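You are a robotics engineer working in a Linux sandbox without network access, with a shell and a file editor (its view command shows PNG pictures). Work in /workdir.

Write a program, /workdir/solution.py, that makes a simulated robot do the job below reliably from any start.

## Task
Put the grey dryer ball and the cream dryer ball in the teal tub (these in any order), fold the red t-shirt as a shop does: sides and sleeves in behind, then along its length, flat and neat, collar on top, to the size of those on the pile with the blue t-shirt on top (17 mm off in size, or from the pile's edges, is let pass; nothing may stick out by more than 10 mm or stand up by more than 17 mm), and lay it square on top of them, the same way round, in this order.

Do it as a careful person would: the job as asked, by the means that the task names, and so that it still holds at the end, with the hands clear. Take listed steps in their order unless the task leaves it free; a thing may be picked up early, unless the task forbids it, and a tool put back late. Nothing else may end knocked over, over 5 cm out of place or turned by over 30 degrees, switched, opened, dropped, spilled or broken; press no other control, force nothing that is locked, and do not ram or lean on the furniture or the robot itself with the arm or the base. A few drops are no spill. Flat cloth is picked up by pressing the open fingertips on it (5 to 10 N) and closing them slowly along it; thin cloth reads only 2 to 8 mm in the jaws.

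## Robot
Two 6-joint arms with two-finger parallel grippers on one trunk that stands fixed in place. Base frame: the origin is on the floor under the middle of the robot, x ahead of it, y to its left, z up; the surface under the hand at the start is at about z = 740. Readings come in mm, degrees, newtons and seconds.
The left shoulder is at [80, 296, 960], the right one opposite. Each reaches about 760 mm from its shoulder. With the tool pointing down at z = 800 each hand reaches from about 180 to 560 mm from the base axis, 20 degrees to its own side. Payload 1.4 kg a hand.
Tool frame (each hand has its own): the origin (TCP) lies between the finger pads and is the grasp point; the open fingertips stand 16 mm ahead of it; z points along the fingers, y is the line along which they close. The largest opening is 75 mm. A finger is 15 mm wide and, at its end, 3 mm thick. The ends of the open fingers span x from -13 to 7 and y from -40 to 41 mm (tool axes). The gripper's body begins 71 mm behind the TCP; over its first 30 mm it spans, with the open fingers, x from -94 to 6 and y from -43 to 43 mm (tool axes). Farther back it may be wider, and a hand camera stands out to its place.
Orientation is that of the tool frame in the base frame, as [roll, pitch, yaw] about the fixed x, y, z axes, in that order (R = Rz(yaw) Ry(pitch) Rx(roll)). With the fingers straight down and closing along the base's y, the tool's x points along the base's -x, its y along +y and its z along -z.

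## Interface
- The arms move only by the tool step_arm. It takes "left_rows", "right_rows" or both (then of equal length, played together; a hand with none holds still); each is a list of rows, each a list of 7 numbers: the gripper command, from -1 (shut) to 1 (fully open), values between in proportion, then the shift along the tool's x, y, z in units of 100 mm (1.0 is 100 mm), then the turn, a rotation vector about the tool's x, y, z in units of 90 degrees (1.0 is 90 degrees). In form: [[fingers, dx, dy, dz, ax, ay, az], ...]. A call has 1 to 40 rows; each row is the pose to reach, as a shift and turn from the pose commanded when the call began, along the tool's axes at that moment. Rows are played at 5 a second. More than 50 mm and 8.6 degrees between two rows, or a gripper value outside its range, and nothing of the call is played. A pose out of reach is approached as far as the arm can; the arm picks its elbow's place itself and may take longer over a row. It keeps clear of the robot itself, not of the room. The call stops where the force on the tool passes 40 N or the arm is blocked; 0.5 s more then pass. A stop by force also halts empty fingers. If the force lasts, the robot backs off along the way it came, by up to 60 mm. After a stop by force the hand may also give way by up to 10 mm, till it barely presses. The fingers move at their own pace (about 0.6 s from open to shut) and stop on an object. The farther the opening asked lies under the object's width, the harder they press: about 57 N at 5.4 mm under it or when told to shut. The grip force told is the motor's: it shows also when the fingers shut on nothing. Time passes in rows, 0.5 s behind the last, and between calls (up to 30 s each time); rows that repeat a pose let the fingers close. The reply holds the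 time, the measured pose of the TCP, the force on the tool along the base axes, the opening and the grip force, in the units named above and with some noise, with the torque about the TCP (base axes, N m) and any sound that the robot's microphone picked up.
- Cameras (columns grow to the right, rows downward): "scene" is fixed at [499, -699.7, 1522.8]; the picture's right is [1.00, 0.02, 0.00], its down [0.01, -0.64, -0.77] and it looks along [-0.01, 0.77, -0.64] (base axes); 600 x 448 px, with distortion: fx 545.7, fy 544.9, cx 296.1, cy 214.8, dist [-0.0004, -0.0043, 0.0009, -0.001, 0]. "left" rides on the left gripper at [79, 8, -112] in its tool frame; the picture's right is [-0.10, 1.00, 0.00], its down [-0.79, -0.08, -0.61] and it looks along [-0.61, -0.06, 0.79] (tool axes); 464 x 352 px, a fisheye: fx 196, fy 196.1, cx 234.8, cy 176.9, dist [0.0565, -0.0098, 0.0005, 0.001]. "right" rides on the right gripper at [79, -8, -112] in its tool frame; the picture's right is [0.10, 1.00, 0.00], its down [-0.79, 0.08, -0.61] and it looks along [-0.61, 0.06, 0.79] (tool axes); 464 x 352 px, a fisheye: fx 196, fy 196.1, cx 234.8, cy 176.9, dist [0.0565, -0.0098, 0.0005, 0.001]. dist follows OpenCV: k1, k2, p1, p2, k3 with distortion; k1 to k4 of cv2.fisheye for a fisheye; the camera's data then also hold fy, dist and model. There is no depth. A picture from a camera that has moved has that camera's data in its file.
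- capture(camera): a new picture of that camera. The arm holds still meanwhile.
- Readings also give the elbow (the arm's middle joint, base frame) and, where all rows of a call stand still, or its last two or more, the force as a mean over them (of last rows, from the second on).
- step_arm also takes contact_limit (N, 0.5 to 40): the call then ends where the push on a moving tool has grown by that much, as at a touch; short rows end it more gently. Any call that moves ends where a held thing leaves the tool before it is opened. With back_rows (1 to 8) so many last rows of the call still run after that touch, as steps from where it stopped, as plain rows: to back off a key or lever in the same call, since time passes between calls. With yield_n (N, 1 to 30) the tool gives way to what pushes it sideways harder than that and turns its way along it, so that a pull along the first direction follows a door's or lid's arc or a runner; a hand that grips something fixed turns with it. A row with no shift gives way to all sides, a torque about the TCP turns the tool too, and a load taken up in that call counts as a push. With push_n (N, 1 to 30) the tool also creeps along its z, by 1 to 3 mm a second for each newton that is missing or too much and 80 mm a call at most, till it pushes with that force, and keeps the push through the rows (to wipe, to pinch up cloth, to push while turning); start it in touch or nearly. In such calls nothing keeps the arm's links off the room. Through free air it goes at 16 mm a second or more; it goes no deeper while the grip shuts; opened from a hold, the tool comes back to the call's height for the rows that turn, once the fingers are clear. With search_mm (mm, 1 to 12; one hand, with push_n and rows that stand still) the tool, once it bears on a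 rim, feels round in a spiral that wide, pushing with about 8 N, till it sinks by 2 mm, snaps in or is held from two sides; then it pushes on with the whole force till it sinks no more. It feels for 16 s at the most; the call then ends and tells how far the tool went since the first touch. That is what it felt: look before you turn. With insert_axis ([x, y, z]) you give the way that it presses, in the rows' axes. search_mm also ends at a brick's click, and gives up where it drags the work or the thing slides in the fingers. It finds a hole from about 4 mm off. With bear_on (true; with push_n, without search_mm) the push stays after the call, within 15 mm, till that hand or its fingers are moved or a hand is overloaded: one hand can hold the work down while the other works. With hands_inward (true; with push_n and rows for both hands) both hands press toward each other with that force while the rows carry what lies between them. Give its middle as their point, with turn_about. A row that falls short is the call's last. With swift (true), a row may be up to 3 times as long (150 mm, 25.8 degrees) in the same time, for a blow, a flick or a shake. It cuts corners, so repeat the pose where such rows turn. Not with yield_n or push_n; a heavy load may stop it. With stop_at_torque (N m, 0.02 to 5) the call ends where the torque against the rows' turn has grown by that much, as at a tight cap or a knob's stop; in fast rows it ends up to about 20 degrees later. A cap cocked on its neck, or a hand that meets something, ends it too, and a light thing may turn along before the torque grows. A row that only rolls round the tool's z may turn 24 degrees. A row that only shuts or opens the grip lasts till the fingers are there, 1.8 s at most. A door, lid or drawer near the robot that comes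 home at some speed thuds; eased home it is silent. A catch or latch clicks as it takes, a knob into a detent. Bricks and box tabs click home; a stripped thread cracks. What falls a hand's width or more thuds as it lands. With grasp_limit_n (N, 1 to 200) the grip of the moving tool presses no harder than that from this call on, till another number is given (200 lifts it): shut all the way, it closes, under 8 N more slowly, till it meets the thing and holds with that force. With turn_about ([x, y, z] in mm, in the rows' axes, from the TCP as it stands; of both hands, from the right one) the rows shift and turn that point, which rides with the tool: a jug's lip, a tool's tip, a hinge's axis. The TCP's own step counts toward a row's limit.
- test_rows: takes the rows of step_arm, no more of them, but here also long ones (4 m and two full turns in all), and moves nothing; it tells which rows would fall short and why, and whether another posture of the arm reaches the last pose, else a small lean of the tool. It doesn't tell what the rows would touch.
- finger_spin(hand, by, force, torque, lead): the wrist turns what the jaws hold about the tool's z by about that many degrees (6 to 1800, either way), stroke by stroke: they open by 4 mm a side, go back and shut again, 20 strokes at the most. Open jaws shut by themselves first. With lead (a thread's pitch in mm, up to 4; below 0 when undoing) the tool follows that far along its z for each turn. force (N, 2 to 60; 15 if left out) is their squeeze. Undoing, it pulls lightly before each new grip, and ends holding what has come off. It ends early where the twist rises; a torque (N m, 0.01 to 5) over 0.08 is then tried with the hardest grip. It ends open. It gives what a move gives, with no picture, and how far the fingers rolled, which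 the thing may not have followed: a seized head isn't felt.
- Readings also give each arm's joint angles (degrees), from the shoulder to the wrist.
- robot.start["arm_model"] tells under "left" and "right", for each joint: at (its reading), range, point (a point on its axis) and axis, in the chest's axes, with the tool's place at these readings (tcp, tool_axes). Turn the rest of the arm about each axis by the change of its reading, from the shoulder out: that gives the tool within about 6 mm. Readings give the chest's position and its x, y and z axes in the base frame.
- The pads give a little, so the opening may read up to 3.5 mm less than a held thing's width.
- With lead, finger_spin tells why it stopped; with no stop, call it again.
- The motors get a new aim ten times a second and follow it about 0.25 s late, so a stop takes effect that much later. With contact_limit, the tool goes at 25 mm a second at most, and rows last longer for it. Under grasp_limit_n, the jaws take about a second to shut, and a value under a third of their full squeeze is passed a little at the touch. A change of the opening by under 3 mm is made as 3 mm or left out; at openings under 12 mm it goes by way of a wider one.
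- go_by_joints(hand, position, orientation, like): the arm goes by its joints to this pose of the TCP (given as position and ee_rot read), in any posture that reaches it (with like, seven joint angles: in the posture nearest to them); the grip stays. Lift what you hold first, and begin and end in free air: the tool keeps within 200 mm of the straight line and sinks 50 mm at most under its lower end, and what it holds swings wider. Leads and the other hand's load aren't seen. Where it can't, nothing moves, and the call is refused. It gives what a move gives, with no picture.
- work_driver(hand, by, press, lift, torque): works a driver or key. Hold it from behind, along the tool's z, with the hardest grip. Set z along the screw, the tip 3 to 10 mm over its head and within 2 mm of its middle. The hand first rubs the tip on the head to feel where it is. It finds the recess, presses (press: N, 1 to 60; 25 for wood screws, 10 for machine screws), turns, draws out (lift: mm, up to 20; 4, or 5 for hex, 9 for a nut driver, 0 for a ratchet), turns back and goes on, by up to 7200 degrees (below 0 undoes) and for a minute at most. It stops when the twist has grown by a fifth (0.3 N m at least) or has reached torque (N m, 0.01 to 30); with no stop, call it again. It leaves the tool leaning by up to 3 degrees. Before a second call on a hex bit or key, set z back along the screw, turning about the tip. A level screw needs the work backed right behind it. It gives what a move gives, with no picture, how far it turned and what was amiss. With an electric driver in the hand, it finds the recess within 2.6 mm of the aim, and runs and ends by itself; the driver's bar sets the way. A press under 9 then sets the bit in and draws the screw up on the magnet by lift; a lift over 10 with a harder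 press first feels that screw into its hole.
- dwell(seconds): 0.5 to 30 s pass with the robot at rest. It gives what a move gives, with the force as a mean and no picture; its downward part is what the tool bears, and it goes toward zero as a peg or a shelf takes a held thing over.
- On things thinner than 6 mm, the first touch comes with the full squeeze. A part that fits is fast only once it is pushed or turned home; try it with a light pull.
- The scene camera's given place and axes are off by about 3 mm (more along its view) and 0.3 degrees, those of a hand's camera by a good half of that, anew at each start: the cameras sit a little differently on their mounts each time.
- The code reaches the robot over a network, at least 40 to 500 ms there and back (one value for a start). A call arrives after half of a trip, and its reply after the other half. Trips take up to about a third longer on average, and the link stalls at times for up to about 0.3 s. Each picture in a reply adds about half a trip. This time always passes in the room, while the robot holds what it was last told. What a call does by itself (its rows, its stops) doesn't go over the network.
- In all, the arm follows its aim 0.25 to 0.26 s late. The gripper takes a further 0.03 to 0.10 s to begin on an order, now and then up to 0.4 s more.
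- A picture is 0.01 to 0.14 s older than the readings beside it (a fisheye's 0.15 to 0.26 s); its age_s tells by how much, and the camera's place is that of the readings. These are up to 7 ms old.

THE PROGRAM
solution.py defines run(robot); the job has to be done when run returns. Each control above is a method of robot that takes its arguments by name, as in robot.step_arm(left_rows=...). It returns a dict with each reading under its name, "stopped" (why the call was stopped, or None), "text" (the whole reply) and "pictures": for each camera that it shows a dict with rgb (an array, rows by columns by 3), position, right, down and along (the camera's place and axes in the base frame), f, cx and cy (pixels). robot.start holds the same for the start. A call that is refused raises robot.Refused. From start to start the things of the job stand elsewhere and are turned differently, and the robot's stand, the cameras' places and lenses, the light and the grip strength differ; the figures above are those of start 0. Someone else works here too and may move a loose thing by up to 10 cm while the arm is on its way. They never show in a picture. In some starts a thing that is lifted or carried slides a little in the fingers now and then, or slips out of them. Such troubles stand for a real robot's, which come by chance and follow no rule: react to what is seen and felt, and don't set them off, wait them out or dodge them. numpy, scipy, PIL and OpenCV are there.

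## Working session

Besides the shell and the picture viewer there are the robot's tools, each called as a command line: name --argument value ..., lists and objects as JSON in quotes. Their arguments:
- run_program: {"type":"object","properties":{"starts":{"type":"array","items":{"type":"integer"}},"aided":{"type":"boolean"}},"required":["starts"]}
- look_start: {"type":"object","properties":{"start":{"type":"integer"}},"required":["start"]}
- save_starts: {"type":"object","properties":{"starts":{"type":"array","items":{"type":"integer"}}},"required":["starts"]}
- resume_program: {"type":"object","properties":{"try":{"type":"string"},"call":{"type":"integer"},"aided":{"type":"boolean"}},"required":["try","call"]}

Start 0 reads:
clock: 0.0
left_position: [309.6, 246.2, 952.6]
left_ee_rot: [179.8, 0.3, 179.9]
left_wrist_force: [-0.6, 0.1, -1.1]
left_ft_torque: [0.03, 0.01, -0.02]
left_width: 75.0
left_grasp_force: 0.0
left_joint angles: [10.5, 5.8, 0.0, 104.7, 69.2, 90.2, 10.4]
left_elbow: [105.9, 291.1, 1223.0]
right_position: [299.1, -407.6, 949.7]
right_ee_rot: [-179.5, -0.1, 179.6]
right_wrist_force: [-0.8, -1.2, -0.6]
right_ft_torque: [-0.03, 0.0, -0.01]
right_width: 75.0
right_grasp_force: 0.2
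right_joint angles: [-20.6, 7.1, 0.0, 104.0, 68.8, 90.5, -20.2]
right_elbow: [108.9, -319.0, 1222.1]
chest position: [-0.0, -0.1, 960.0]
chest axes: [[1.0, -0.0004, 0.0], [0.0004, 1.0, 0.0], [0.0, 0.0, 1.0]]
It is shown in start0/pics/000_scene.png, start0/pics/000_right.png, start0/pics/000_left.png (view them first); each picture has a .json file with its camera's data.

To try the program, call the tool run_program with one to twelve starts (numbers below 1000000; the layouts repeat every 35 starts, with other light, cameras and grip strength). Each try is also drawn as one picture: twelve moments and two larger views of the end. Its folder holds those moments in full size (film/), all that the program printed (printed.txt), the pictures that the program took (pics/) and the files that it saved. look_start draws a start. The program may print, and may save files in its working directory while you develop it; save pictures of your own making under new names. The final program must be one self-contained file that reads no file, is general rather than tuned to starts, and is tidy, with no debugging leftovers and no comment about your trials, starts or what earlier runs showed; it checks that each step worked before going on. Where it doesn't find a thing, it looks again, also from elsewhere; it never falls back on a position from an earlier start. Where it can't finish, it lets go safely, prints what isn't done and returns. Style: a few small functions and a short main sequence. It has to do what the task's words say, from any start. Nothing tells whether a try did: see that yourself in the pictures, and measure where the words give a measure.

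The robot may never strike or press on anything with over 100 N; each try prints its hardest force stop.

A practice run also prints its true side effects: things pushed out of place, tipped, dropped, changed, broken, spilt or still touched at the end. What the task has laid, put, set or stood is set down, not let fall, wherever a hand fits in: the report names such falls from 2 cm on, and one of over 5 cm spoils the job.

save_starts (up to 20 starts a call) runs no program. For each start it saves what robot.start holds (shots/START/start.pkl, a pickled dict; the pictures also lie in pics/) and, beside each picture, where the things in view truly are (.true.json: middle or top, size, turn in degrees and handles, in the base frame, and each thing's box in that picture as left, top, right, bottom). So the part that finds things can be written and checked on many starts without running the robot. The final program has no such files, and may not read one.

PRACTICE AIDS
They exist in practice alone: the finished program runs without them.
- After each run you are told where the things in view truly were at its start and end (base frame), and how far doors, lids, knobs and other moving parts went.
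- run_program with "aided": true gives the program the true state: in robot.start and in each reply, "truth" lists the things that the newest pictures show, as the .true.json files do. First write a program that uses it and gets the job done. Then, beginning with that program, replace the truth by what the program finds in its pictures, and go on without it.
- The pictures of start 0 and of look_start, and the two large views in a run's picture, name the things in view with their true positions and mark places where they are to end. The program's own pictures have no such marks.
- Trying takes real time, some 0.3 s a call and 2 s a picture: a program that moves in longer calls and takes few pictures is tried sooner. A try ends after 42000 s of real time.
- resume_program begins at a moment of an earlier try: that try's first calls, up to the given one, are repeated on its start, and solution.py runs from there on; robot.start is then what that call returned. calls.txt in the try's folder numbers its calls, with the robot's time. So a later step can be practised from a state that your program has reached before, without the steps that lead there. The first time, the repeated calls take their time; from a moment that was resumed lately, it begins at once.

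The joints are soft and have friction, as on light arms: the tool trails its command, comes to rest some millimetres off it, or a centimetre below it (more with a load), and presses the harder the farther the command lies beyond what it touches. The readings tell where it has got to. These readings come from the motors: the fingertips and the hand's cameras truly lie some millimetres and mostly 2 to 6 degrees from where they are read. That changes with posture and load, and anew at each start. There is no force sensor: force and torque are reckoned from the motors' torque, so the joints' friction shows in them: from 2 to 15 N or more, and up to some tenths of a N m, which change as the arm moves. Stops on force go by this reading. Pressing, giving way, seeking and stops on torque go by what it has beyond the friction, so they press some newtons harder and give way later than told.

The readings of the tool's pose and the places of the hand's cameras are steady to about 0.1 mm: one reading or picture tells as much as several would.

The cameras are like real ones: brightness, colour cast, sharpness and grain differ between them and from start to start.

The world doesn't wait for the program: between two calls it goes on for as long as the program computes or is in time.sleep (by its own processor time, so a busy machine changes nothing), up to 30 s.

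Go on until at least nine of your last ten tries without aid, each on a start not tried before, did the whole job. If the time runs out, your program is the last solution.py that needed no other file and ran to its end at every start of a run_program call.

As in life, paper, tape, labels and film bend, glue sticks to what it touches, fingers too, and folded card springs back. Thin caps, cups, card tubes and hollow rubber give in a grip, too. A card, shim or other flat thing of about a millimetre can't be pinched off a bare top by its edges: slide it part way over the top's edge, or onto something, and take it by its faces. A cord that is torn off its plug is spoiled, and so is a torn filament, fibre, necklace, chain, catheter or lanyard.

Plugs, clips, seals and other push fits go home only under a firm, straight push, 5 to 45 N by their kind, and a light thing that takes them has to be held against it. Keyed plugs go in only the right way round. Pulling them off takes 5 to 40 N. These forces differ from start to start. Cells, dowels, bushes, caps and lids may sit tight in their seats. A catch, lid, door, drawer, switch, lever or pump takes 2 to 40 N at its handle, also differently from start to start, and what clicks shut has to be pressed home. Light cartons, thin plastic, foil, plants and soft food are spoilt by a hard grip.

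```bash
cd /workdir; ls -laR . | head -50; nproc; free -g; python3 -c "import cv2, numpy, scipy; print(cv2.__version__, numpy.__version__, scipy.__version__)"; cat start0/pics/*.json
```

```text
.:
total 16
drwxr-xr-x  4 agent agent 4096 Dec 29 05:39 .
drwxr-xr-x 22 root  root  4096 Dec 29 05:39 ..
drwxr-xr-x  2 agent agent 4096 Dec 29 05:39 pics
drwxr-xr-x  3 agent agent 4096 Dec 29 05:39 start0

./pics:
total 8
drwxr-xr-x 2 agent agent 4096 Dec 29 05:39 .
drwxr-xr-x 4 agent agent 4096 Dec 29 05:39 ..

./start0:
total 12
drwxr-xr-x 3 agent agent 4096 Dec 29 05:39 .
drwxr-xr-x 4 agent agent 4096 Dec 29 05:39 ..
drwxr-xr-x 2 agent agent 4096 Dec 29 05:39 pics

./start0/pics:
total 800
drwxr-xr-x 2 agent agent   4096 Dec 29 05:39 .
drwxr-xr-x 3 agent agent   4096 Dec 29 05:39 ..
-rw-r--r-- 1 agent agent    270 Jan  1  1970 000_left.json
-rw-r--r-- 1 agent agent 236321 Jan  1  1970 000_left.png
-rw-r--r-- 1 agent agent    273 Jan  1  1970 000_right.json
-rw-r--r-- 1 agent agent 224249 Jan  1  1970 000_right.png
-rw-r--r-- 1 agent agent    275 Jan  1  1970 000_scene.json
-rw-r--r-- 1 agent agent 332774 Jan  1  1970 000_scene.png
2
               total        used        free      shared  buff/cache   available
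Mem:               3           0           3           0           0           3
Swap:              0           0           0
4.12.0 2.3.5 1.16.1
{"position": [229.5, 254.0, 1065.8], "right": [0.0985, 0.9951, 0.0023], "down": [0.7833, -0.079, 0.6166], "along": [0.6138, -0.0589, -0.7873], "f": 196.0, "cx": 234.8, "cy": 176.9, "fy": 196.1, "dist": [0.0565, -0.0098, 0.0005, 0.001], "model": "fisheye", "age_s": 0.19}{"position": [220.1, -415.3, 1061.6], "right": [-0.0906, 0.9959, -0.0098], "down": [0.7884, 0.0777, 0.6102], "along": [0.6085, 0.0475, -0.7922], "f": 196.0, "cx": 234.8, "cy": 176.9, "fy": 196.1, "dist": [0.0565, -0.0098, 0.0005, 0.001], "model": "fisheye", "age_s": 0.203}{"position": [499.0, -699.7, 1522.8], "right": [0.9999, 0.0152, 0.0], "down": [0.0097, -0.6394, -0.7688], "along": [-0.0117, 0.7687, -0.6395], "f": 545.7, "cx": 296.1, "cy": 214.8, "fy": 544.9, "dist": [-0.0004, -0.0043, 0.0009, -0.001, 0], "model": "radial", "age_s": 0.081}
```

View /workdir/start0/pics/000_scene.png

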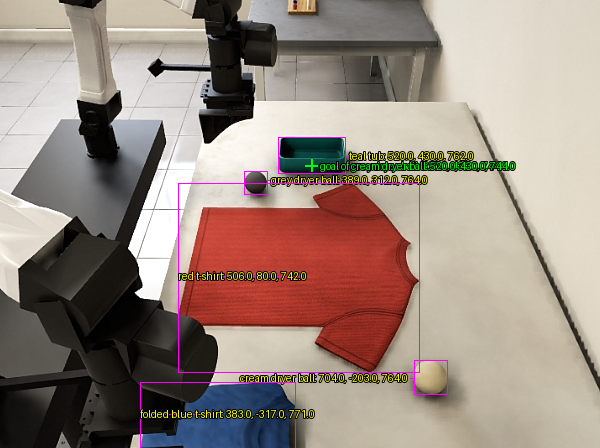

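View /workdir/start0/pics/000_right.png

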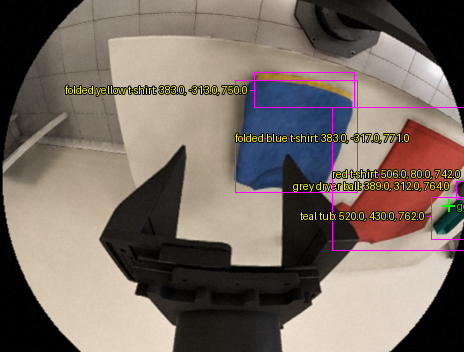

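View /workdir/start0/pics/000_left.png

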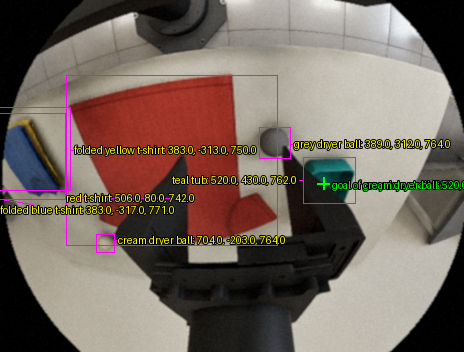

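save_starts --starts '[0,1,2,3,4,5,6,7,8,9,10,11,12,13,14,15,16,17,18,19]'

```text
shots/0: start.pkl, pics/000_scene.true.json, pics/000_right.true.json, pics/000_left.true.json
shots/1: start.pkl, pics/000_scene.true.json, pics/000_right.true.json, pics/000_left.true.json
shots/2: start.pkl, pics/000_scene.true.json, pics/000_right.true.json, pics/000_left.true.json
shots/3: start.pkl, pics/000_scene.true.json, pics/000_right.true.json, pics/000_left.true.json
shots/4: start.pkl, pics/000_scene.true.json, pics/000_right.true.json, pics/000_left.true.json
shots/5: start.pkl, pics/000_scene.true.json, pics/000_right.true.json, pics/000_left.true.json
shots/6: start.pkl, pics/000_scene.true.json, pics/000_right.true.json, pics/000_left.true.json
shots/7: start.pkl, pics/000_scene.true.json, pics/000_right.true.json, pics/000_left.true.json
shots/8: start.pkl, pics/000_scene.true.json, pics/000_right.true.json, pics/000_left.true.json
shots/9: start.pkl, pics/000_scene.true.json, pics/000_right.true.json, pics/000_left.true.json
shots/10: start.pkl, pics/000_scene.true.json, pics/000_right.true.json, pics/000_left.true.json
shots/11: start.pkl, pics/000_scene.true.json, pics/000_right.true.json, pics/000_left.true.json
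shots/12: start.pkl, pics/000_scene.true.json, pics/000_right.true.json, pics/000_left.true.json
shots/13: start.pkl, pics/000_scene.true.json, pics/000_right.true.json, pics/000_left.true.json
shots/14: start.pkl, pics/000_scene.true.json, pics/000_right.true.json, pics/000_left.true.json
shots/15: start.pkl, pics/000_scene.true.json, pics/000_right.true.json, pics/000_left.true.json
shots/16: start.pkl, pics/000_scene.true.json, pics/000_right.true.json, pics/000_left.true.json
shots/17: start.pkl, pics/000_scene.true.json, pics/000_right.true.json, pics/000_left.true.json
shots/18: start.pkl, pics/000_scene.true.json, pics/000_right.true.json, pics/000_left.true.json
shots/19: start.pkl, pics/000_scene.true.json, pics/000_right.true.json, pics/000_left.true.json
```

```bash
cd /workdir; cat shots/0/pics/000_scene.true.json; echo; cat shots/0/pics/000_right.true.json; echo; python3 -c "
import pickle
d=pickle.load(open('shots/0/start.pkl','rb'))
for k,v in d.items():
    if k=='pictures':
        for c,p in v.items(): print(c,{a:(b.shape if hasattr(b,'shape') else b) for a,b in p.items()})
    else: print(k,':',v)
"
```

```text
{"time_s": 0.0, "things": [{"name": "grey dryer ball", "centre": [389.0, 312.0, 764.0], "size": [52.0, 52.0, 49.0], "yaw": -107.0, "tilt": 0, "foot_top_z": [740.0, 789.0], "box": [244, 171, 267, 194]}, {"name": "teal tub", "top": [520.0, 430.0, 744.0], "size": [92.0, 152.0], "yaw": -90.0}, {"name": "cream dryer ball", "centre": [704.0, -203.0, 764.0], "size": [52.0, 52.0, 49.0], "yaw": -145.0, "tilt": 0, "foot_top_z": [740.0, 789.0], "box": [414, 360, 447, 394]}, {"name": "red t-shirt", "centre": [506.0, 80.0, 742.0], "corners": [[274.0, -87.0, 742.0], [621.0, -173.0, 743.0], [621.0, 332.0, 743.0], [275.0, 246.0, 742.0]], "top_z": 748.0, "own_corners":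 [[274.0, -87.0, 742.0], [275.0, 246.0, 742.0], [621.0, 332.0, 743.0], [621.0, -173.0, 743.0]], "lies_open": 1.0, "neck": [709.0, 80.0, 742.0], "box": [178, 183, 419, 372]}, {"name": "folded blue t-shirt", "centre": [383.0, -317.0, 771.0], "size": [189.0, 229.0, 21.0], "yaw": -87.0, "tilt": 0, "foot_top_z": [761.0, 782.0], "box": [140, 382, 295, 450]}, {"name": "folded yellow t-shirt", "centre": [383.0, -313.0, 750.0], "size": [189.0, 229.0, 21.0], "yaw": -89.0, "tilt": 0, "foot_top_z": [738.0, 762.0]}, {"name": "teal tub", "centre": [520.0, 430.0, 762.0], "size": [100.0, 160.0, 45.0], "yaw": -90.0, "tilt": 0, "foot_top_z": [740.0, 785.0], "box": [278, 137, 345, 173]}]}
{"time_s": 0.0, "things": [{"name": "grey dryer ball", "centre": [389.0, 312.0, 764.0], "size": [52.0, 52.0, 49.0], "yaw": -107.0, "tilt": 0, "foot_top_z": [740.0, 789.0], "box": [456, 181, 471, 199]}, {"name": "teal tub", "top": [520.0, 430.0, 744.0], "size": [92.0, 152.0], "yaw": -90.0}, {"name": "cream dryer ball", "centre": [704.0, -203.0, 764.0], "size": [52.0, 52.0, 49.0], "yaw": -145.0, "tilt": 0, "foot_top_z": [740.0, 789.0]}, {"name": "red t-shirt", "centre": [506.0, 80.0, 742.0], "corners": [[274.0, -87.0, 742.0], [621.0, -173.0, 743.0], [621.0, 332.0, 743.0], [275.0, 246.0, 742.0]], "top_z": 748.0, "own_corners": [[274.0, -87.0, 742.0], [275.0, 246.0, 742.0], [621.0, 332.0, 743.0], [621.0, -173.0, 743.0]], "lies_open": 1.0, "neck": [709.0, 80.0, 742.0], "box": [332, 107, 468, 250]}, {"name": "folded blue t-shirt", "centre": [383.0, -317.0, 771.0], "size": [189.0, 229.0, 21.0], "yaw": -87.0, "tilt": 0, "foot_top_z": [761.0, 782.0], "box": [235, 80, 357, 192]}, {"name": "folded yellow t-shirt", "centre": [383.0, -313.0, 750.0], "size": [189.0, 229.0, 21.0], "yaw": -89.0, "tilt": 0, "foot_top_z":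 [738.0, 762.0], "box": [254, 72, 354, 107]}, {"name": "teal tub", "centre": [520.0, 430.0, 762.0], "size": [100.0, 160.0, 45.0], "yaw": -90.0, "tilt": 0, "foot_top_z": [740.0, 785.0], "box": [431, 197, 470, 239]}]}
stopped : None
text : clock: 0.0
left_position: [309.6, 246.2, 952.6]
left_ee_rot: [179.8, 0.3, 179.9]
left_wrist_force: [-0.6, 0.1, -1.1]
left_ft_torque: [0.03, 0.01, -0.02]
left_width: 75.0
left_grasp_force: 0.0
left_joint angles: [10.5, 5.8, 0.0, 104.7, 69.2, 90.2, 10.4]
left_elbow: [105.9, 291.1, 1223.0]
right_position: [299.1, -407.6, 949.7]
right_ee_rot: [-179.5, -0.1, 179.6]
right_wrist_force: [-0.8, -1.2, -0.6]
right_ft_torque: [-0.03, 0.0, -0.01]
right_width: 75.0
right_grasp_force: 0.2
right_joint angles: [-20.6, 7.1, 0.0, 104.0, 68.8, 90.5, -20.2]
right_elbow: [108.9, -319.0, 1222.1]
chest position: [-0.0, -0.1, 960.0]
chest axes: [[1.0, -0.0004, 0.0], [0.0004, 1.0, 0.0], [0.0, 0.0, 1.0]]
clock : 0.0
left_position : [309.6, 246.2, 952.6]
left_ee_rot : [179.8, 0.3, 179.9]
left_wrist_force : [-0.6, 0.1, -1.1]
left_ft_torque : [0.03, 0.01, -0.02]
left_width : 75.0
left_grasp_force : 0.0
left_joint angles : [10.5, 5.8, 0.0, 104.7, 69.2, 90.2, 10.4]
left_elbow : [105.9, 291.1, 1223.0]
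right_position : [299.1, -407.6, 949.7]
right_ee_rot : [-179.5, -0.1, 179.6]
right_wrist_force : [-0.8, -1.2, -0.6]
right_ft_torque : [-0.03, 0.0, -0.01]
right_width : 75.0
right_grasp_force : 0.2
right_joint angles : [-20.6, 7.1, 0.0, 104.0, 68.8, 90.5, -20.2]
right_elbow : [108.9, -319.0, 1222.1]
chest position : [-0.0, -0.1, 960.0]
chest axes : [[1.0, -0.0004, 0.0], [0.0004, 1.0, 0.0], [0.0, 0.0, 1.0]]
scene {'position': (3,), 'right': (3,), 'down': (3,), 'along': (3,), 'f': 545.7, 'cx': 296.1, 'cy': 214.8, 'fy': 544.9, 'dist': (5,), 'model': 'radial', 'age_s': 0.081, 'rgb': (448, 600, 3)}
right {'position': (3,), 'right': (3,), 'down': (3,), 'along': (3,), 'f': 196.0, 'cx': 234.8, 'cy': 176.9, 'fy': 196.1, 'dist': (4,), 'model': 'fisheye', 'age_s': 0.203, 'rgb': (352, 464, 3)}
left {'position': (3,), 'right': (3,), 'down': (3,), 'along': (3,), 'f': 196.0, 'cx': 234.8, 'cy': 176.9, 'fy': 196.1, 'dist': (4,), 'model': 'fisheye', 'age_s': 0.19, 'rgb': (352, 464, 3)}
arm_model : {'left': {'at': [10.48, 5.77, 0.0, 104.71, 69.23, 90.24, 10.43], 'range': [[-148.0, 173.0], [-88.0, 118.0], [0.0, 0.0], [2.0, 175.0], [-88.0, 88.0], [2.0, 178.0], [-118.0, 118.0]], 'point': [[60.0, 300.0, -40.9], [79.7, 296.3, 0.0], [79.7, 296.3, 0.0], [105.8, 291.5, 262.7], [352.1, 246.0, 233.1], [391.3, 238.7, 159.3], [352.7, 246.0, 123.8]], 'axis': [[0.0, 0.0, -1.0], [0.1818, 0.9833, 0.0], [0.0, 0.0, 0.0], [0.1818, 0.9833, 0.0], [0.1818, 0.9833, 0.0], [0.9833, -0.1818, 0.0049], [-0.0055, -0.0032, 1.0]], 'slides': [False, False, False, False, False, False, False], 'tcp': [309.4, 246.5, -7.4], 'tool_axes': [[-1.0, 0.0008, -0.0055], [0.0008, 1.0, 0.0032], [0.0055, 0.0032, -1.0]]}, 'right': {'at': [-20.57, 7.1, 0.0, 104.02, 68.81, 90.52, -20.19], 'range': [[-148.0, 173.0], [-88.0, 118.0], [0.0, 0.0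], [2.0, 175.0], [-88.0, 88.0], [2.0, 178.0], [-118.0, 118.0]], 'point': [[60.0, -300.0, -40.9], [78.7, -307.0, 0.0], [78.7, -307.0, 0.0], [109.3, -318.5, 262.0], [343.5, -406.4, 229.7], [380.5, -420.3, 155.7], [343.5, -406.7, 120.4]], 'axis': [[0.0, 0.0, 1.0], [0.3514, 0.9362, 0.0], [0.0, 0.0, 0.0], [0.3514, 0.9362, 0.0], [0.3514, 0.9362, 0.0], [-0.9362, 0.3514, -0.0012], [-0.0021, -0.0089, -1.0]], 'slides': [False, False, False, False, False, False, False], 'tcp': [299.2, -407.6, -10.5], 'tool_axes': [[-1.0, 0.0067, 0.002], [0.0067, 0.9999, -0.0089], [-0.0021, -0.0089, -1.0]]}}
```

save_starts --starts '[20,21,22,23,24,25,26,27,28,29,30,31,32,33,34]'

```text
shots/20: start.pkl, pics/000_scene.true.json, pics/000_right.true.json, pics/000_left.true.json
shots/21: start.pkl, pics/000_scene.true.json, pics/000_right.true.json, pics/000_left.true.json
shots/22: start.pkl, pics/000_scene.true.json, pics/000_right.true.json, pics/000_left.true.json
shots/23: start.pkl, pics/000_scene.true.json, pics/000_right.true.json, pics/000_left.true.json
shots/24: start.pkl, pics/000_scene.true.json, pics/000_right.true.json, pics/000_left.true.json
shots/25: start.pkl, pics/000_scene.true.json, pics/000_right.true.json, pics/000_left.true.json
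shots/26: start.pkl, pics/000_scene.true.json, pics/000_right.true.json, pics/000_left.true.json
shots/27: start.pkl, pics/000_scene.true.json, pics/000_right.true.json, pics/000_left.true.json
shots/28: start.pkl, pics/000_scene.true.json, pics/000_right.true.json, pics/000_left.true.json
shots/29: start.pkl, pics/000_scene.true.json, pics/000_right.true.json, pics/000_left.true.json
shots/30: start.pkl, pics/000_scene.true.json, pics/000_right.true.json, pics/000_left.true.json
shots/31: start.pkl, pics/000_scene.true.json, pics/000_right.true.json, pics/000_left.true.json
shots/32: start.pkl, pics/000_scene.true.json, pics/000_right.true.json, pics/000_left.true.json
shots/33: start.pkl, pics/000_scene.true.json, pics/000_right.true.json, pics/000_left.true.json
shots/34: start.pkl, pics/000_scene.true.json, pics/000_right.true.json, pics/000_left.true.json
```

```bash
cd /workdir; mkdir -p v; cat > tools.py <<'EOF'
import pickle, json, numpy as np, cv2
def load(s): return pickle.load(open(f'shots/{s}/start.pkl','rb'))
def truth(s):
    out={}
    for c in ['scene','left','right']:
        for t in json.load(open(f'shots/{s}/pics/000_{c}.true.json'))['things']:
            k=t['name']+('_top' if 'top' in t else '')
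            out.setdefault(k,t)
    return out
def save(name,rgb): cv2.imwrite(name,np.ascontiguousarray(rgb[...,::-1]))
def grid(ims,n):
    h=max(i.shape[0] for i in ims); w=max(i.shape[1] for i in ims)
    rows=(len(ims)+n-1)//n
    G=np.zeros((rows*h,n*w,3),np.uint8)
    for k,i in enumerate(ims): G[k//n*h:k//n*h+i.shape[0],k%n*w:k%n*w+i.shape[1]]=i
    return G
EOF
python3 -c "
from tools import *
for a in range(3):
    ims=[]
    for s in range(a*12,min(35,a*12+12)):
        im=load(s)['pictures']['scene']['rgb'].copy()
        cv2.putText(im,str(s),(10,30),0,1,(255,0,255),2)
        ims.append(cv2.resize(im,(480,358),interpolation=cv2.INTER_AREA))
    save(f'v/all{a}.png',grid(ims,4))
for s in range(35):
    T=truth(s); d=load(s)
    print(s,'cam',d['pictures']['scene']['position'],'L',d['left_position'],'R',d['right_position'], d['chest position'])
    for k,t in T.items():
        if k.endswith('_top'): continue
        print('   ',k,t['centre'],t.get('size'),t.get('yaw'),t.get('foot_top_z',''),t.get('own_corners',''),t.get('neck',''))
" > v/list.txt; head -120 v/list.txt
```

```text
0 cam [ 499.  -699.7 1522.8] L [309.6, 246.2, 952.6] R [299.1, -407.6, 949.7] [-0.0, -0.1, 960.0]
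    grey dryer ball [389.0, 312.0, 764.0] [52.0, 52.0, 49.0] -107.0 [740.0, 789.0]  
    cream dryer ball [704.0, -203.0, 764.0] [52.0, 52.0, 49.0] -145.0 [740.0, 789.0]  
    red t-shirt [506.0, 80.0, 742.0] None None  [[274.0, -87.0, 742.0], [275.0, 246.0, 742.0], [621.0, 332.0, 743.0], [621.0, -173.0, 743.0]] [709.0, 80.0, 742.0]
    folded blue t-shirt [383.0, -317.0, 771.0] [189.0, 229.0, 21.0] -87.0 [761.0, 782.0]  
    folded yellow t-shirt [383.0, -313.0, 750.0] [189.0, 229.0, 21.0] -89.0 [738.0, 762.0]  
    teal tub [520.0, 430.0, 762.0] [100.0, 160.0, 45.0] -90.0 [740.0, 785.0]  
1 cam [ 430.8  628.2 1607.3] L [295.0, 155.0, 981.9] R [285.0, -431.0, 951.6] [0.0, -0.1, 960.0]
    grey dryer ball [312.0, 242.0, 764.0] [52.0, 52.0, 49.0] -113.0 [740.0, 789.0]  
    cream dryer ball [564.0, -354.0, 764.0] [52.0, 52.0, 49.0] 56.0 [740.0, 789.0]  
    red t-shirt [406.0, 30.0, 742.0] None None  [[175.0, -137.0, 742.0], [175.0, 196.0, 742.0], [521.0, 282.0, 743.0], [521.0, -222.0, 743.0]] [609.0, 30.0, 742.0]
    folded blue t-shirt [288.0, -333.0, 771.0] [189.0, 229.0, 21.0] -89.0 [761.0, 782.0]  
    folded yellow t-shirt [286.0, -330.0, 750.0] [189.0, 229.0, 21.0] -91.0 [738.0, 762.0]  
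    teal tub [420.0, 380.0, 762.0] [100.0, 160.0, 45.0] -90.0 [740.0, 785.0]  
2 cam [ 503.8 -973.9 1772.5] L [311.6, 119.1, 999.9] R [273.7, -451.0, 950.6] [-0.1, 0.1, 960.0]
    grey dryer ball [357.0, 220.0, 764.0] [52.0, 52.0, 49.0] -102.0 [740.0, 789.0]  
    cream dryer ball [499.0, -374.0, 764.0] [52.0, 52.0, 49.0] -101.0 [740.0, 789.0]  
    red t-shirt [406.0, -20.0, 742.0] None None  [[174.0, -187.0, 742.0], [175.0, 146.0, 742.0], [521.0, 232.0, 743.0], [521.0, -273.0, 743.0]] [609.0, -20.0, 742.0]
    folded blue t-shirt [286.0, -370.0, 771.0] [189.0, 229.0, 21.0] -90.0 [761.0, 782.0]  
    folded yellow t-shirt [285.0, -367.0, 750.0] [189.0, 229.0, 21.0] -92.0 [738.0, 762.0]  
    teal tub [420.0, 330.0, 762.0] [100.0, 160.0, 45.0] -90.0 [740.0, 785.0]  
3 cam [ 608.4 -789.7 1398. ] L [344.4, 185.4, 951.5] R [285.4, -428.8, 950.9] [-0.1, -0.2, 960.1]
    grey dryer ball [413.0, 252.0, 764.0] [52.0, 52.0, 49.0] -108.0 [740.0, 789.0]  
    cream dryer ball [617.0, -267.0, 764.0] [52.0, 52.0, 49.0] -96.0 [740.0, 789.0]  
    red t-shirt [506.0, 30.0, 742.0] None None  [[274.0, -137.0, 742.0], [275.0, 196.0, 742.0], [621.0, 282.0, 743.0], [621.0, -223.0, 743.0]] [709.0, 30.0, 742.0]
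    folded blue t-shirt [385.0, -367.0, 771.0] [189.0, 229.0, 21.0] -87.0 [761.0, 782.0]  
    folded yellow t-shirt [385.0, -362.0, 750.0] [189.0, 229.0, 21.0] -89.0 [738.0, 762.0]  
    teal tub [520.0, 380.0, 762.0] [100.0, 160.0, 45.0] -90.0 [740.0, 785.0]  
4 cam [ 604.5 -577.  1673. ] L [291.3, 164.4, 993.1] R [359.5, -474.9, 953.7] [-0.0, -0.1, 959.9]
    grey dryer ball [224.0, 248.0, 764.0] [52.0, 52.0, 49.0] -76.0 [740.0, 789.0]  
    cream dryer ball [461.0, -359.0, 764.0] [52.0, 52.0, 49.0] -99.0 [740.0, 789.0]  
    red t-shirt [406.0, 30.0, 742.0] None None  [[175.0, -137.0, 742.0], [175.0, 196.0, 742.0], [521.0, 282.0, 743.0], [521.0, -222.0, 743.0]] [609.0, 30.0, 742.0]
    folded blue t-shirt [279.0, -367.0, 771.0] [189.0, 229.0, 21.0] -88.0 [761.0, 782.0]  
    folded yellow t-shirt [278.0, -363.0, 750.0] [189.0, 229.0, 21.0] -91.0 [738.0, 762.0]  
    teal tub [420.0, 380.0, 762.0] [100.0, 160.0, 45.0] -90.0 [740.0, 785.0]  
5 cam [ 563.9 1155.6 1535.9] L [338.2, 278.9, 991.0] R [299.6, -399.7, 985.1] [-0.2, 0.0, 960.0]
    grey dryer ball [385.0, 298.0, 764.0] [52.0, 52.0, 49.0] -102.0 [740.0, 789.0]  
    cream dryer ball [494.0, -268.0, 764.0] [52.0, 52.0, 49.0] -87.0 [740.0, 789.0]  
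    red t-shirt [406.0, 80.0, 742.0] None None  [[174.0, -87.0, 742.0], [175.0, 246.0, 742.0], [521.0, 332.0, 743.0], [521.0, -173.0, 743.0]] [609.0, 80.0, 742.0]
    folded blue t-shirt [287.0, -266.0, 771.0] [189.0, 229.0, 21.0] -87.0 [761.0, 782.0]  
    folded yellow t-shirt [287.0, -261.0, 750.0] [189.0, 229.0, 21.0] -89.0 [738.0, 762.0]  
    teal tub [420.0, 430.0, 762.0] [100.0, 160.0, 45.0] -90.0 [740.0, 785.0]  
6 cam [ 637.8  549.8 1635.9] L [306.4, 246.0, 1017.3] R [286.7, -423.5, 997.6] [-0.1, -0.0, 960.0]
    grey dryer ball [321.0, 271.0, 764.0] [52.0, 52.0, 49.0] -123.0 [740.0, 789.0]  
    cream dryer ball [573.0, -299.0, 764.0] [52.0, 52.0, 49.0] 51.0 [740.0, 789.0]  
    red t-shirt [456.0, 30.0, 742.0] None None  [[224.0, -137.0, 742.0], [225.0, 196.0, 742.0], [571.0, 282.0, 743.0], [571.0, -223.0, 743.0]] [659.0, 30.0, 742.0]
    folded blue t-shirt [336.0, -343.0, 771.0] [189.0, 229.0, 21.0] -86.0 [761.0, 782.0]  
    folded yellow t-shirt [337.0, -338.0, 750.0] [189.0, 229.0, 21.0] -89.0 [738.0, 762.0]  
    teal tub [470.0, 380.0, 762.0] [100.0, 160.0, 45.0] -90.0 [740.0, 785.0]  
7 cam [ 399.4  650.1 1645. ] L [285.8, 271.6, 1022.7] R [296.7, -407.7, 952.8] [-0.0, 0.0, 960.0]
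    grey dryer ball [384.0, 302.0, 764.0] [52.0, 52.0, 49.0] -61.0 [740.0, 789.0]  
    cream dryer ball [579.0, -287.0, 764.0] [52.0, 52.0, 49.0] 124.0 [740.0, 789.0]  
    red t-shirt [456.0, 80.0, 742.0] None None  [[224.0, -87.0, 742.0], [225.0, 246.0, 742.0], [571.0, 332.0, 743.0], [571.0, -173.0, 743.0]] [659.0, 80.0, 742.0]
    folded blue t-shirt [334.0, -280.0, 771.0] [189.0, 229.0, 21.0] -91.0 [761.0, 782.0]  
    folded yellow t-shirt [333.0, -278.0, 750.0] [189.0, 229.0, 21.0] -93.0 [738.0, 762.0]  
    teal tub [470.0, 430.0, 762.0] [100.0, 160.0, 45.0] -90.0 [740.0, 785.0]  
8 cam [ 590.6 -735.7 1939.5] L [279.1, 185.9, 1017.1] R [287.9, -423.1, 976.3] [0.1, -0.0, 960.2]
    grey dryer ball [370.0, 246.0, 764.0] [52.0, 52.0, 49.0] -102.0 [740.0, 789.0]  
    cream dryer ball [502.0, -294.0, 764.0] [52.0, 52.0, 49.0] -56.0 [740.0, 789.0]  
    red t-shirt [406.0, 30.0, 742.0] None None  [[174.0, -137.0, 742.0], [175.0, 196.0, 742.0], [521.0, 282.0, 743.0], [521.0, -223.0, 743.0]] [609.0, 30.0, 742.0]
    folded blue t-shirt [279.0, -341.0, 771.0] [189.0, 229.0, 21.0] -89.0 [761.0, 782.0]  
    folded yellow t-shirt [277.0, -338.0, 750.0] [189.0, 229.0, 21.0] -92.0 [738.0, 762.0]  
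    teal tub [420.0, 380.0, 762.0] [100.0, 160.0, 45.0] -90.0 [740.0, 785.0]  
9 cam [ 383.  -765.7 1944.5] L [325.1, 219.7, 951.7] R [288.0, -425.4, 995.4] [-0.2, 0.1, 960.0]
    grey dryer ball [416.0, 258.0, 764.0] [52.0, 52.0, 49.0] -88.0 [740.0, 789.0]  
    cream dryer ball [620.0, -266.0, 764.0] [52.0, 52.0, 49.0] -116.0 [740.0, 789.0]  
    red t-shirt [456.0, 30.0, 742.0] None None  [[224.0, -137.0, 742.0], [225.0, 196.0, 742.0], [571.0, 282.0, 743.0], [571.0, -223.0, 743.0]] [659.0, 30.0, 742.0]
    folded blue t-shirt [338.0, -333.0, 771.0] [189.0, 229.0, 21.0] -89.0 [761.0, 782.0]  
    folded yellow t-shirt [336.0, -330.0, 750.0] [189.0, 229.0, 21.0] -91.0 [738.0, 762.0]  
    teal tub [470.0, 380.0, 762.0] [100.0, 160.0, 45.0] -90.0 [740.0, 785.0]  
10 cam [ 784.9  550.5 1518. ] L [335.1, 206.6, 952.0] R [339.8, -507.1, 952.7] [-0.2, 0.1, 960.0]
    grey dryer ball [291.0, 190.0, 764.0] [52.0, 52.0, 49.0] -70.0 [740.0, 789.0]  
    cream dryer ball [651.0, -343.0, 764.0] [52.0, 52.0, 49.0] -11.0 [740.0, 789.0]  
    red t-shirt [456.0, -20.0, 742.0] None None  [[224.0, -187.0, 742.0], [225.0, 146.0, 742.0], [571.0, 232.0, 743.0], [571.0, -273.0, 743.0]] [659.0, -20.0, 742.0]
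    folded blue t-shirt [335.0, -366.0, 771.0] [189.0, 229.0, 21.0] -86.0 [761.0, 782.0]  
    folded yellow t-shirt [336.0, -360.0, 750.0] [189.0, 229.0, 21.0] -88.0 [738.0, 762.0]  
    teal tub [470.0, 330.0, 762.0] [100.0, 160.0, 45.0] -90.0 [740.0, 785.0]  
11 cam [ -78.2  940.7 1601.7] L [319.7, 95.3, 953.7] R [317.4, -532.3, 953.3] [-0.0, -0.1, 959.8]
    grey dryer ball [289.0, 163.0, 764.0] [52.0, 52.0, 49.0] -82.0 [740.0, 789.0]  
    cream dryer ball [520.0, -376.0, 764.0] [52.0, 52.0, 49.0] 58.0 [740.0, 789.0]  
    red t-shirt [406.0, -70.0, 742.0] None None  [[174.0, -237.0, 742.0], [175.0, 96.0, 742.0], [521.0, 182.0, 743.0], [521.0, -323.0, 743.0]] [609.0, -70.0, 742.0]
    folded blue t-shirt [280.0, -444.0, 771.0] [189.0, 229.0, 21.0] -88.0 [761.0, 782.0]  
    folded yellow t-shirt [279.0, -440.0, 750.0] [189.0, 229.0, 21.0] -90.0 [738.0, 762.0]  
    teal tub [420.0, 280.0, 762.0] [100.0, 160.0, 45.0] -90.0 [740.0, 785.0]  
12 cam [ 843.7  737.  1523.9] L [286.6, 565.1, 953.1] R [286.0, -427.2, 988.4] [0.0, 0.1, 959.9]
    grey dryer ball [476.0, 268.0, 764.0] [52.0, 52.0, 49.0] -104.0 [740.0, 789.0]  
    cream dryer ball [676.0, -262.0, 764.0] [52.0, 52.0, 49.0] -1.0 [740.0, 789.0]  
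    red t-shirt [506.0, 30.0, 742.0] None None  [[274.0, -137.0, 742.0], [275.0, 196.0, 742.0], [621.0, 282.0, 743.0], [621.0, -223.0, 743.0]] [709.0, 30.0, 742.0]
    folded blue t-shirt [381.0, -299.0, 771.0] [189.0, 229.0, 21.0] -88.0 [761.0, 782.0]  
    folded yellow t-shirt [379.0, -295.0, 750.0] [189.0, 229.0, 21.0] -91.0 [738.0, 762.0]  
    teal tub [520.0, 380.0, 762.0] [100.0, 160.0, 45.0] -90.0 [740.0, 785.0]  
13 cam [ 740.5 -821.  1846.8] L [300.0, 149.4, 977.0] R [262.9, -465.7, 977.9] [0.1, -0.1, 960.0]
    grey dryer ball [286.0, 153.0, 764.0] [52.0, 52.0, 49.0] -114.0 [740.0, 789.0]  
    cream dryer ball [613.0, -303.0, 764.0] [52.0, 52.0, 49.0] 95.0 [740.0, 789.0]  
    red t-shirt [406.0, -70.0, 742.0] None None  [[174.0, -237.0, 742.0], [175.0, 96.0, 742.0], [521.0, 182.0, 743.0], [521.0, -323.0, 743.0]] [609.0, -70.0, 742.0]
    folded blue t-shirt [293.0, -447.0, 771.0] [189.0, 229.0, 21.0] -85.0 [761.0, 782.0]  
    folded yellow t-shirt [294.0, -441.0, 750.0] [189.0, 229.0, 21.0] -88.0 [738.0, 762.0]  
    teal tub [420.0, 280.0, 762.0] [100.0, 160.0, 45.0] -90.0 [740.0, 785.0]  
14 cam [ 508.8  671.7 1373.1] L [315.5, 106.1, 953.5] R [295.5, -557.2, 954.0] [-0.0, -0.1, 960.1]
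    grey dryer ball [385.0, 136.0, 764.0] [52.0, 52.0, 49.0] -58.0 [740.0, 789.0]  
    cream dryer ball [658.0, -459.0, 764.0] [52.0, 52.0, 49.0] -160.0 [740.0, 789.0]  
    red t-shirt [506.0, -120.0, 742.0] None None  [[274.0, -287.0, 742.0], [275.0, 46.0, 742.0], [621.0, 132.0, 743.0], [621.0, -373.0, 743.0]] [709.0, -120.0, 742.0]
    folded blue t-shirt [391.0, -489.0, 771.0] [189.0, 229.0, 21.0] -83.0 [761.0, 782.0]  
    folded yellow t-shirt [391.0, -482.0, 750.0] [189.0, 229.0, 21.0] -85.0 [738.0, 762.0]  
    teal tub [520.0, 230.0, 762.0] [100.0, 160.0, 45.0] -90.0 [740.0, 785.0]  
15 cam [ 279.2 -599.6 1678. ] L [258.6, 83.6, 1021.5] R [254.6, -473.3, 986.2] [0.1, -0.2, 960.1]
    grey dryer ball [343.0, 161.0, 764.0] [52.0, 52.0, 49.0] -110.0 [740.0, 789.0]  
    cream dryer ball [685.0, -429.0, 764.0] [52.0, 52.0, 49.0] 177.0 [740.0, 789.0]  
    red t-shirt [506.0, -70.0, 742.0] None None  [[274.0, -237.0, 742.0], [275.0, 96.0, 742.0], [621.0, 182.0, 743.0], [621.0, -323.0, 743.0]] [709.0, -70.0, 742.0]
    folded blue t-shirt [390.0, -438.0, 771.0] [189.0, 229.0, 21.0] -85.0 [761.0, 782.0]  
    folded yellow t-shirt [391.0, -431.0, 750.0] [189.0, 229.0, 21.0] -87.0 [738.0, 762.0]  
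    teal tub [520.0, 280.0, 762.0] [100.0, 160.0, 45.0] -90.0 [740.0, 785.0]  
16 cam [ 641.5 -972.1 1742.3] L [305.3, 133.3, 952.9] R [269.3, -450.6, 973.0] [0.1, -0.1, 960.0]
    grey dryer ball [307.0, 191.0, 764.0] [52.0, 52.0, 49.0] -98.0 [740.0, 789.0]  
    cream dryer ball [479.0, -375.0, 764.0] [52.0, 52.0, 49.0] -97.0 [740.0, 789.0]  
    red t-shirt [406.0, -20.0, 742.0] None None  [[174.0, -187.0, 742.0], [175.0, 146.0, 742.0], [521.0, 232.0, 743.0], [521.0, -273.0, 743.0]] [609.0, -20.0, 742.0]
    folded blue t-shirt [289.0, -389.0, 771.0] [189.0, 229.0, 21.0] -88.0 [761.0, 782.0]  
    folded yellow t-shirt [287.0, -386.0, 750.0] [189.0, 229.0, 21.0] -91.0 [738.0, 762.0]  
    teal tub [420.0, 330.0, 762.0] [100.0, 160.0, 45.0] -90.0 [740.0, 785.0]  
17 cam [ 618.4  555.2 1677.6] L [266.1, 454.9, 995.0] R [356.9, -166.1, 952.7] [0.1, -0.1, 960.2]
```

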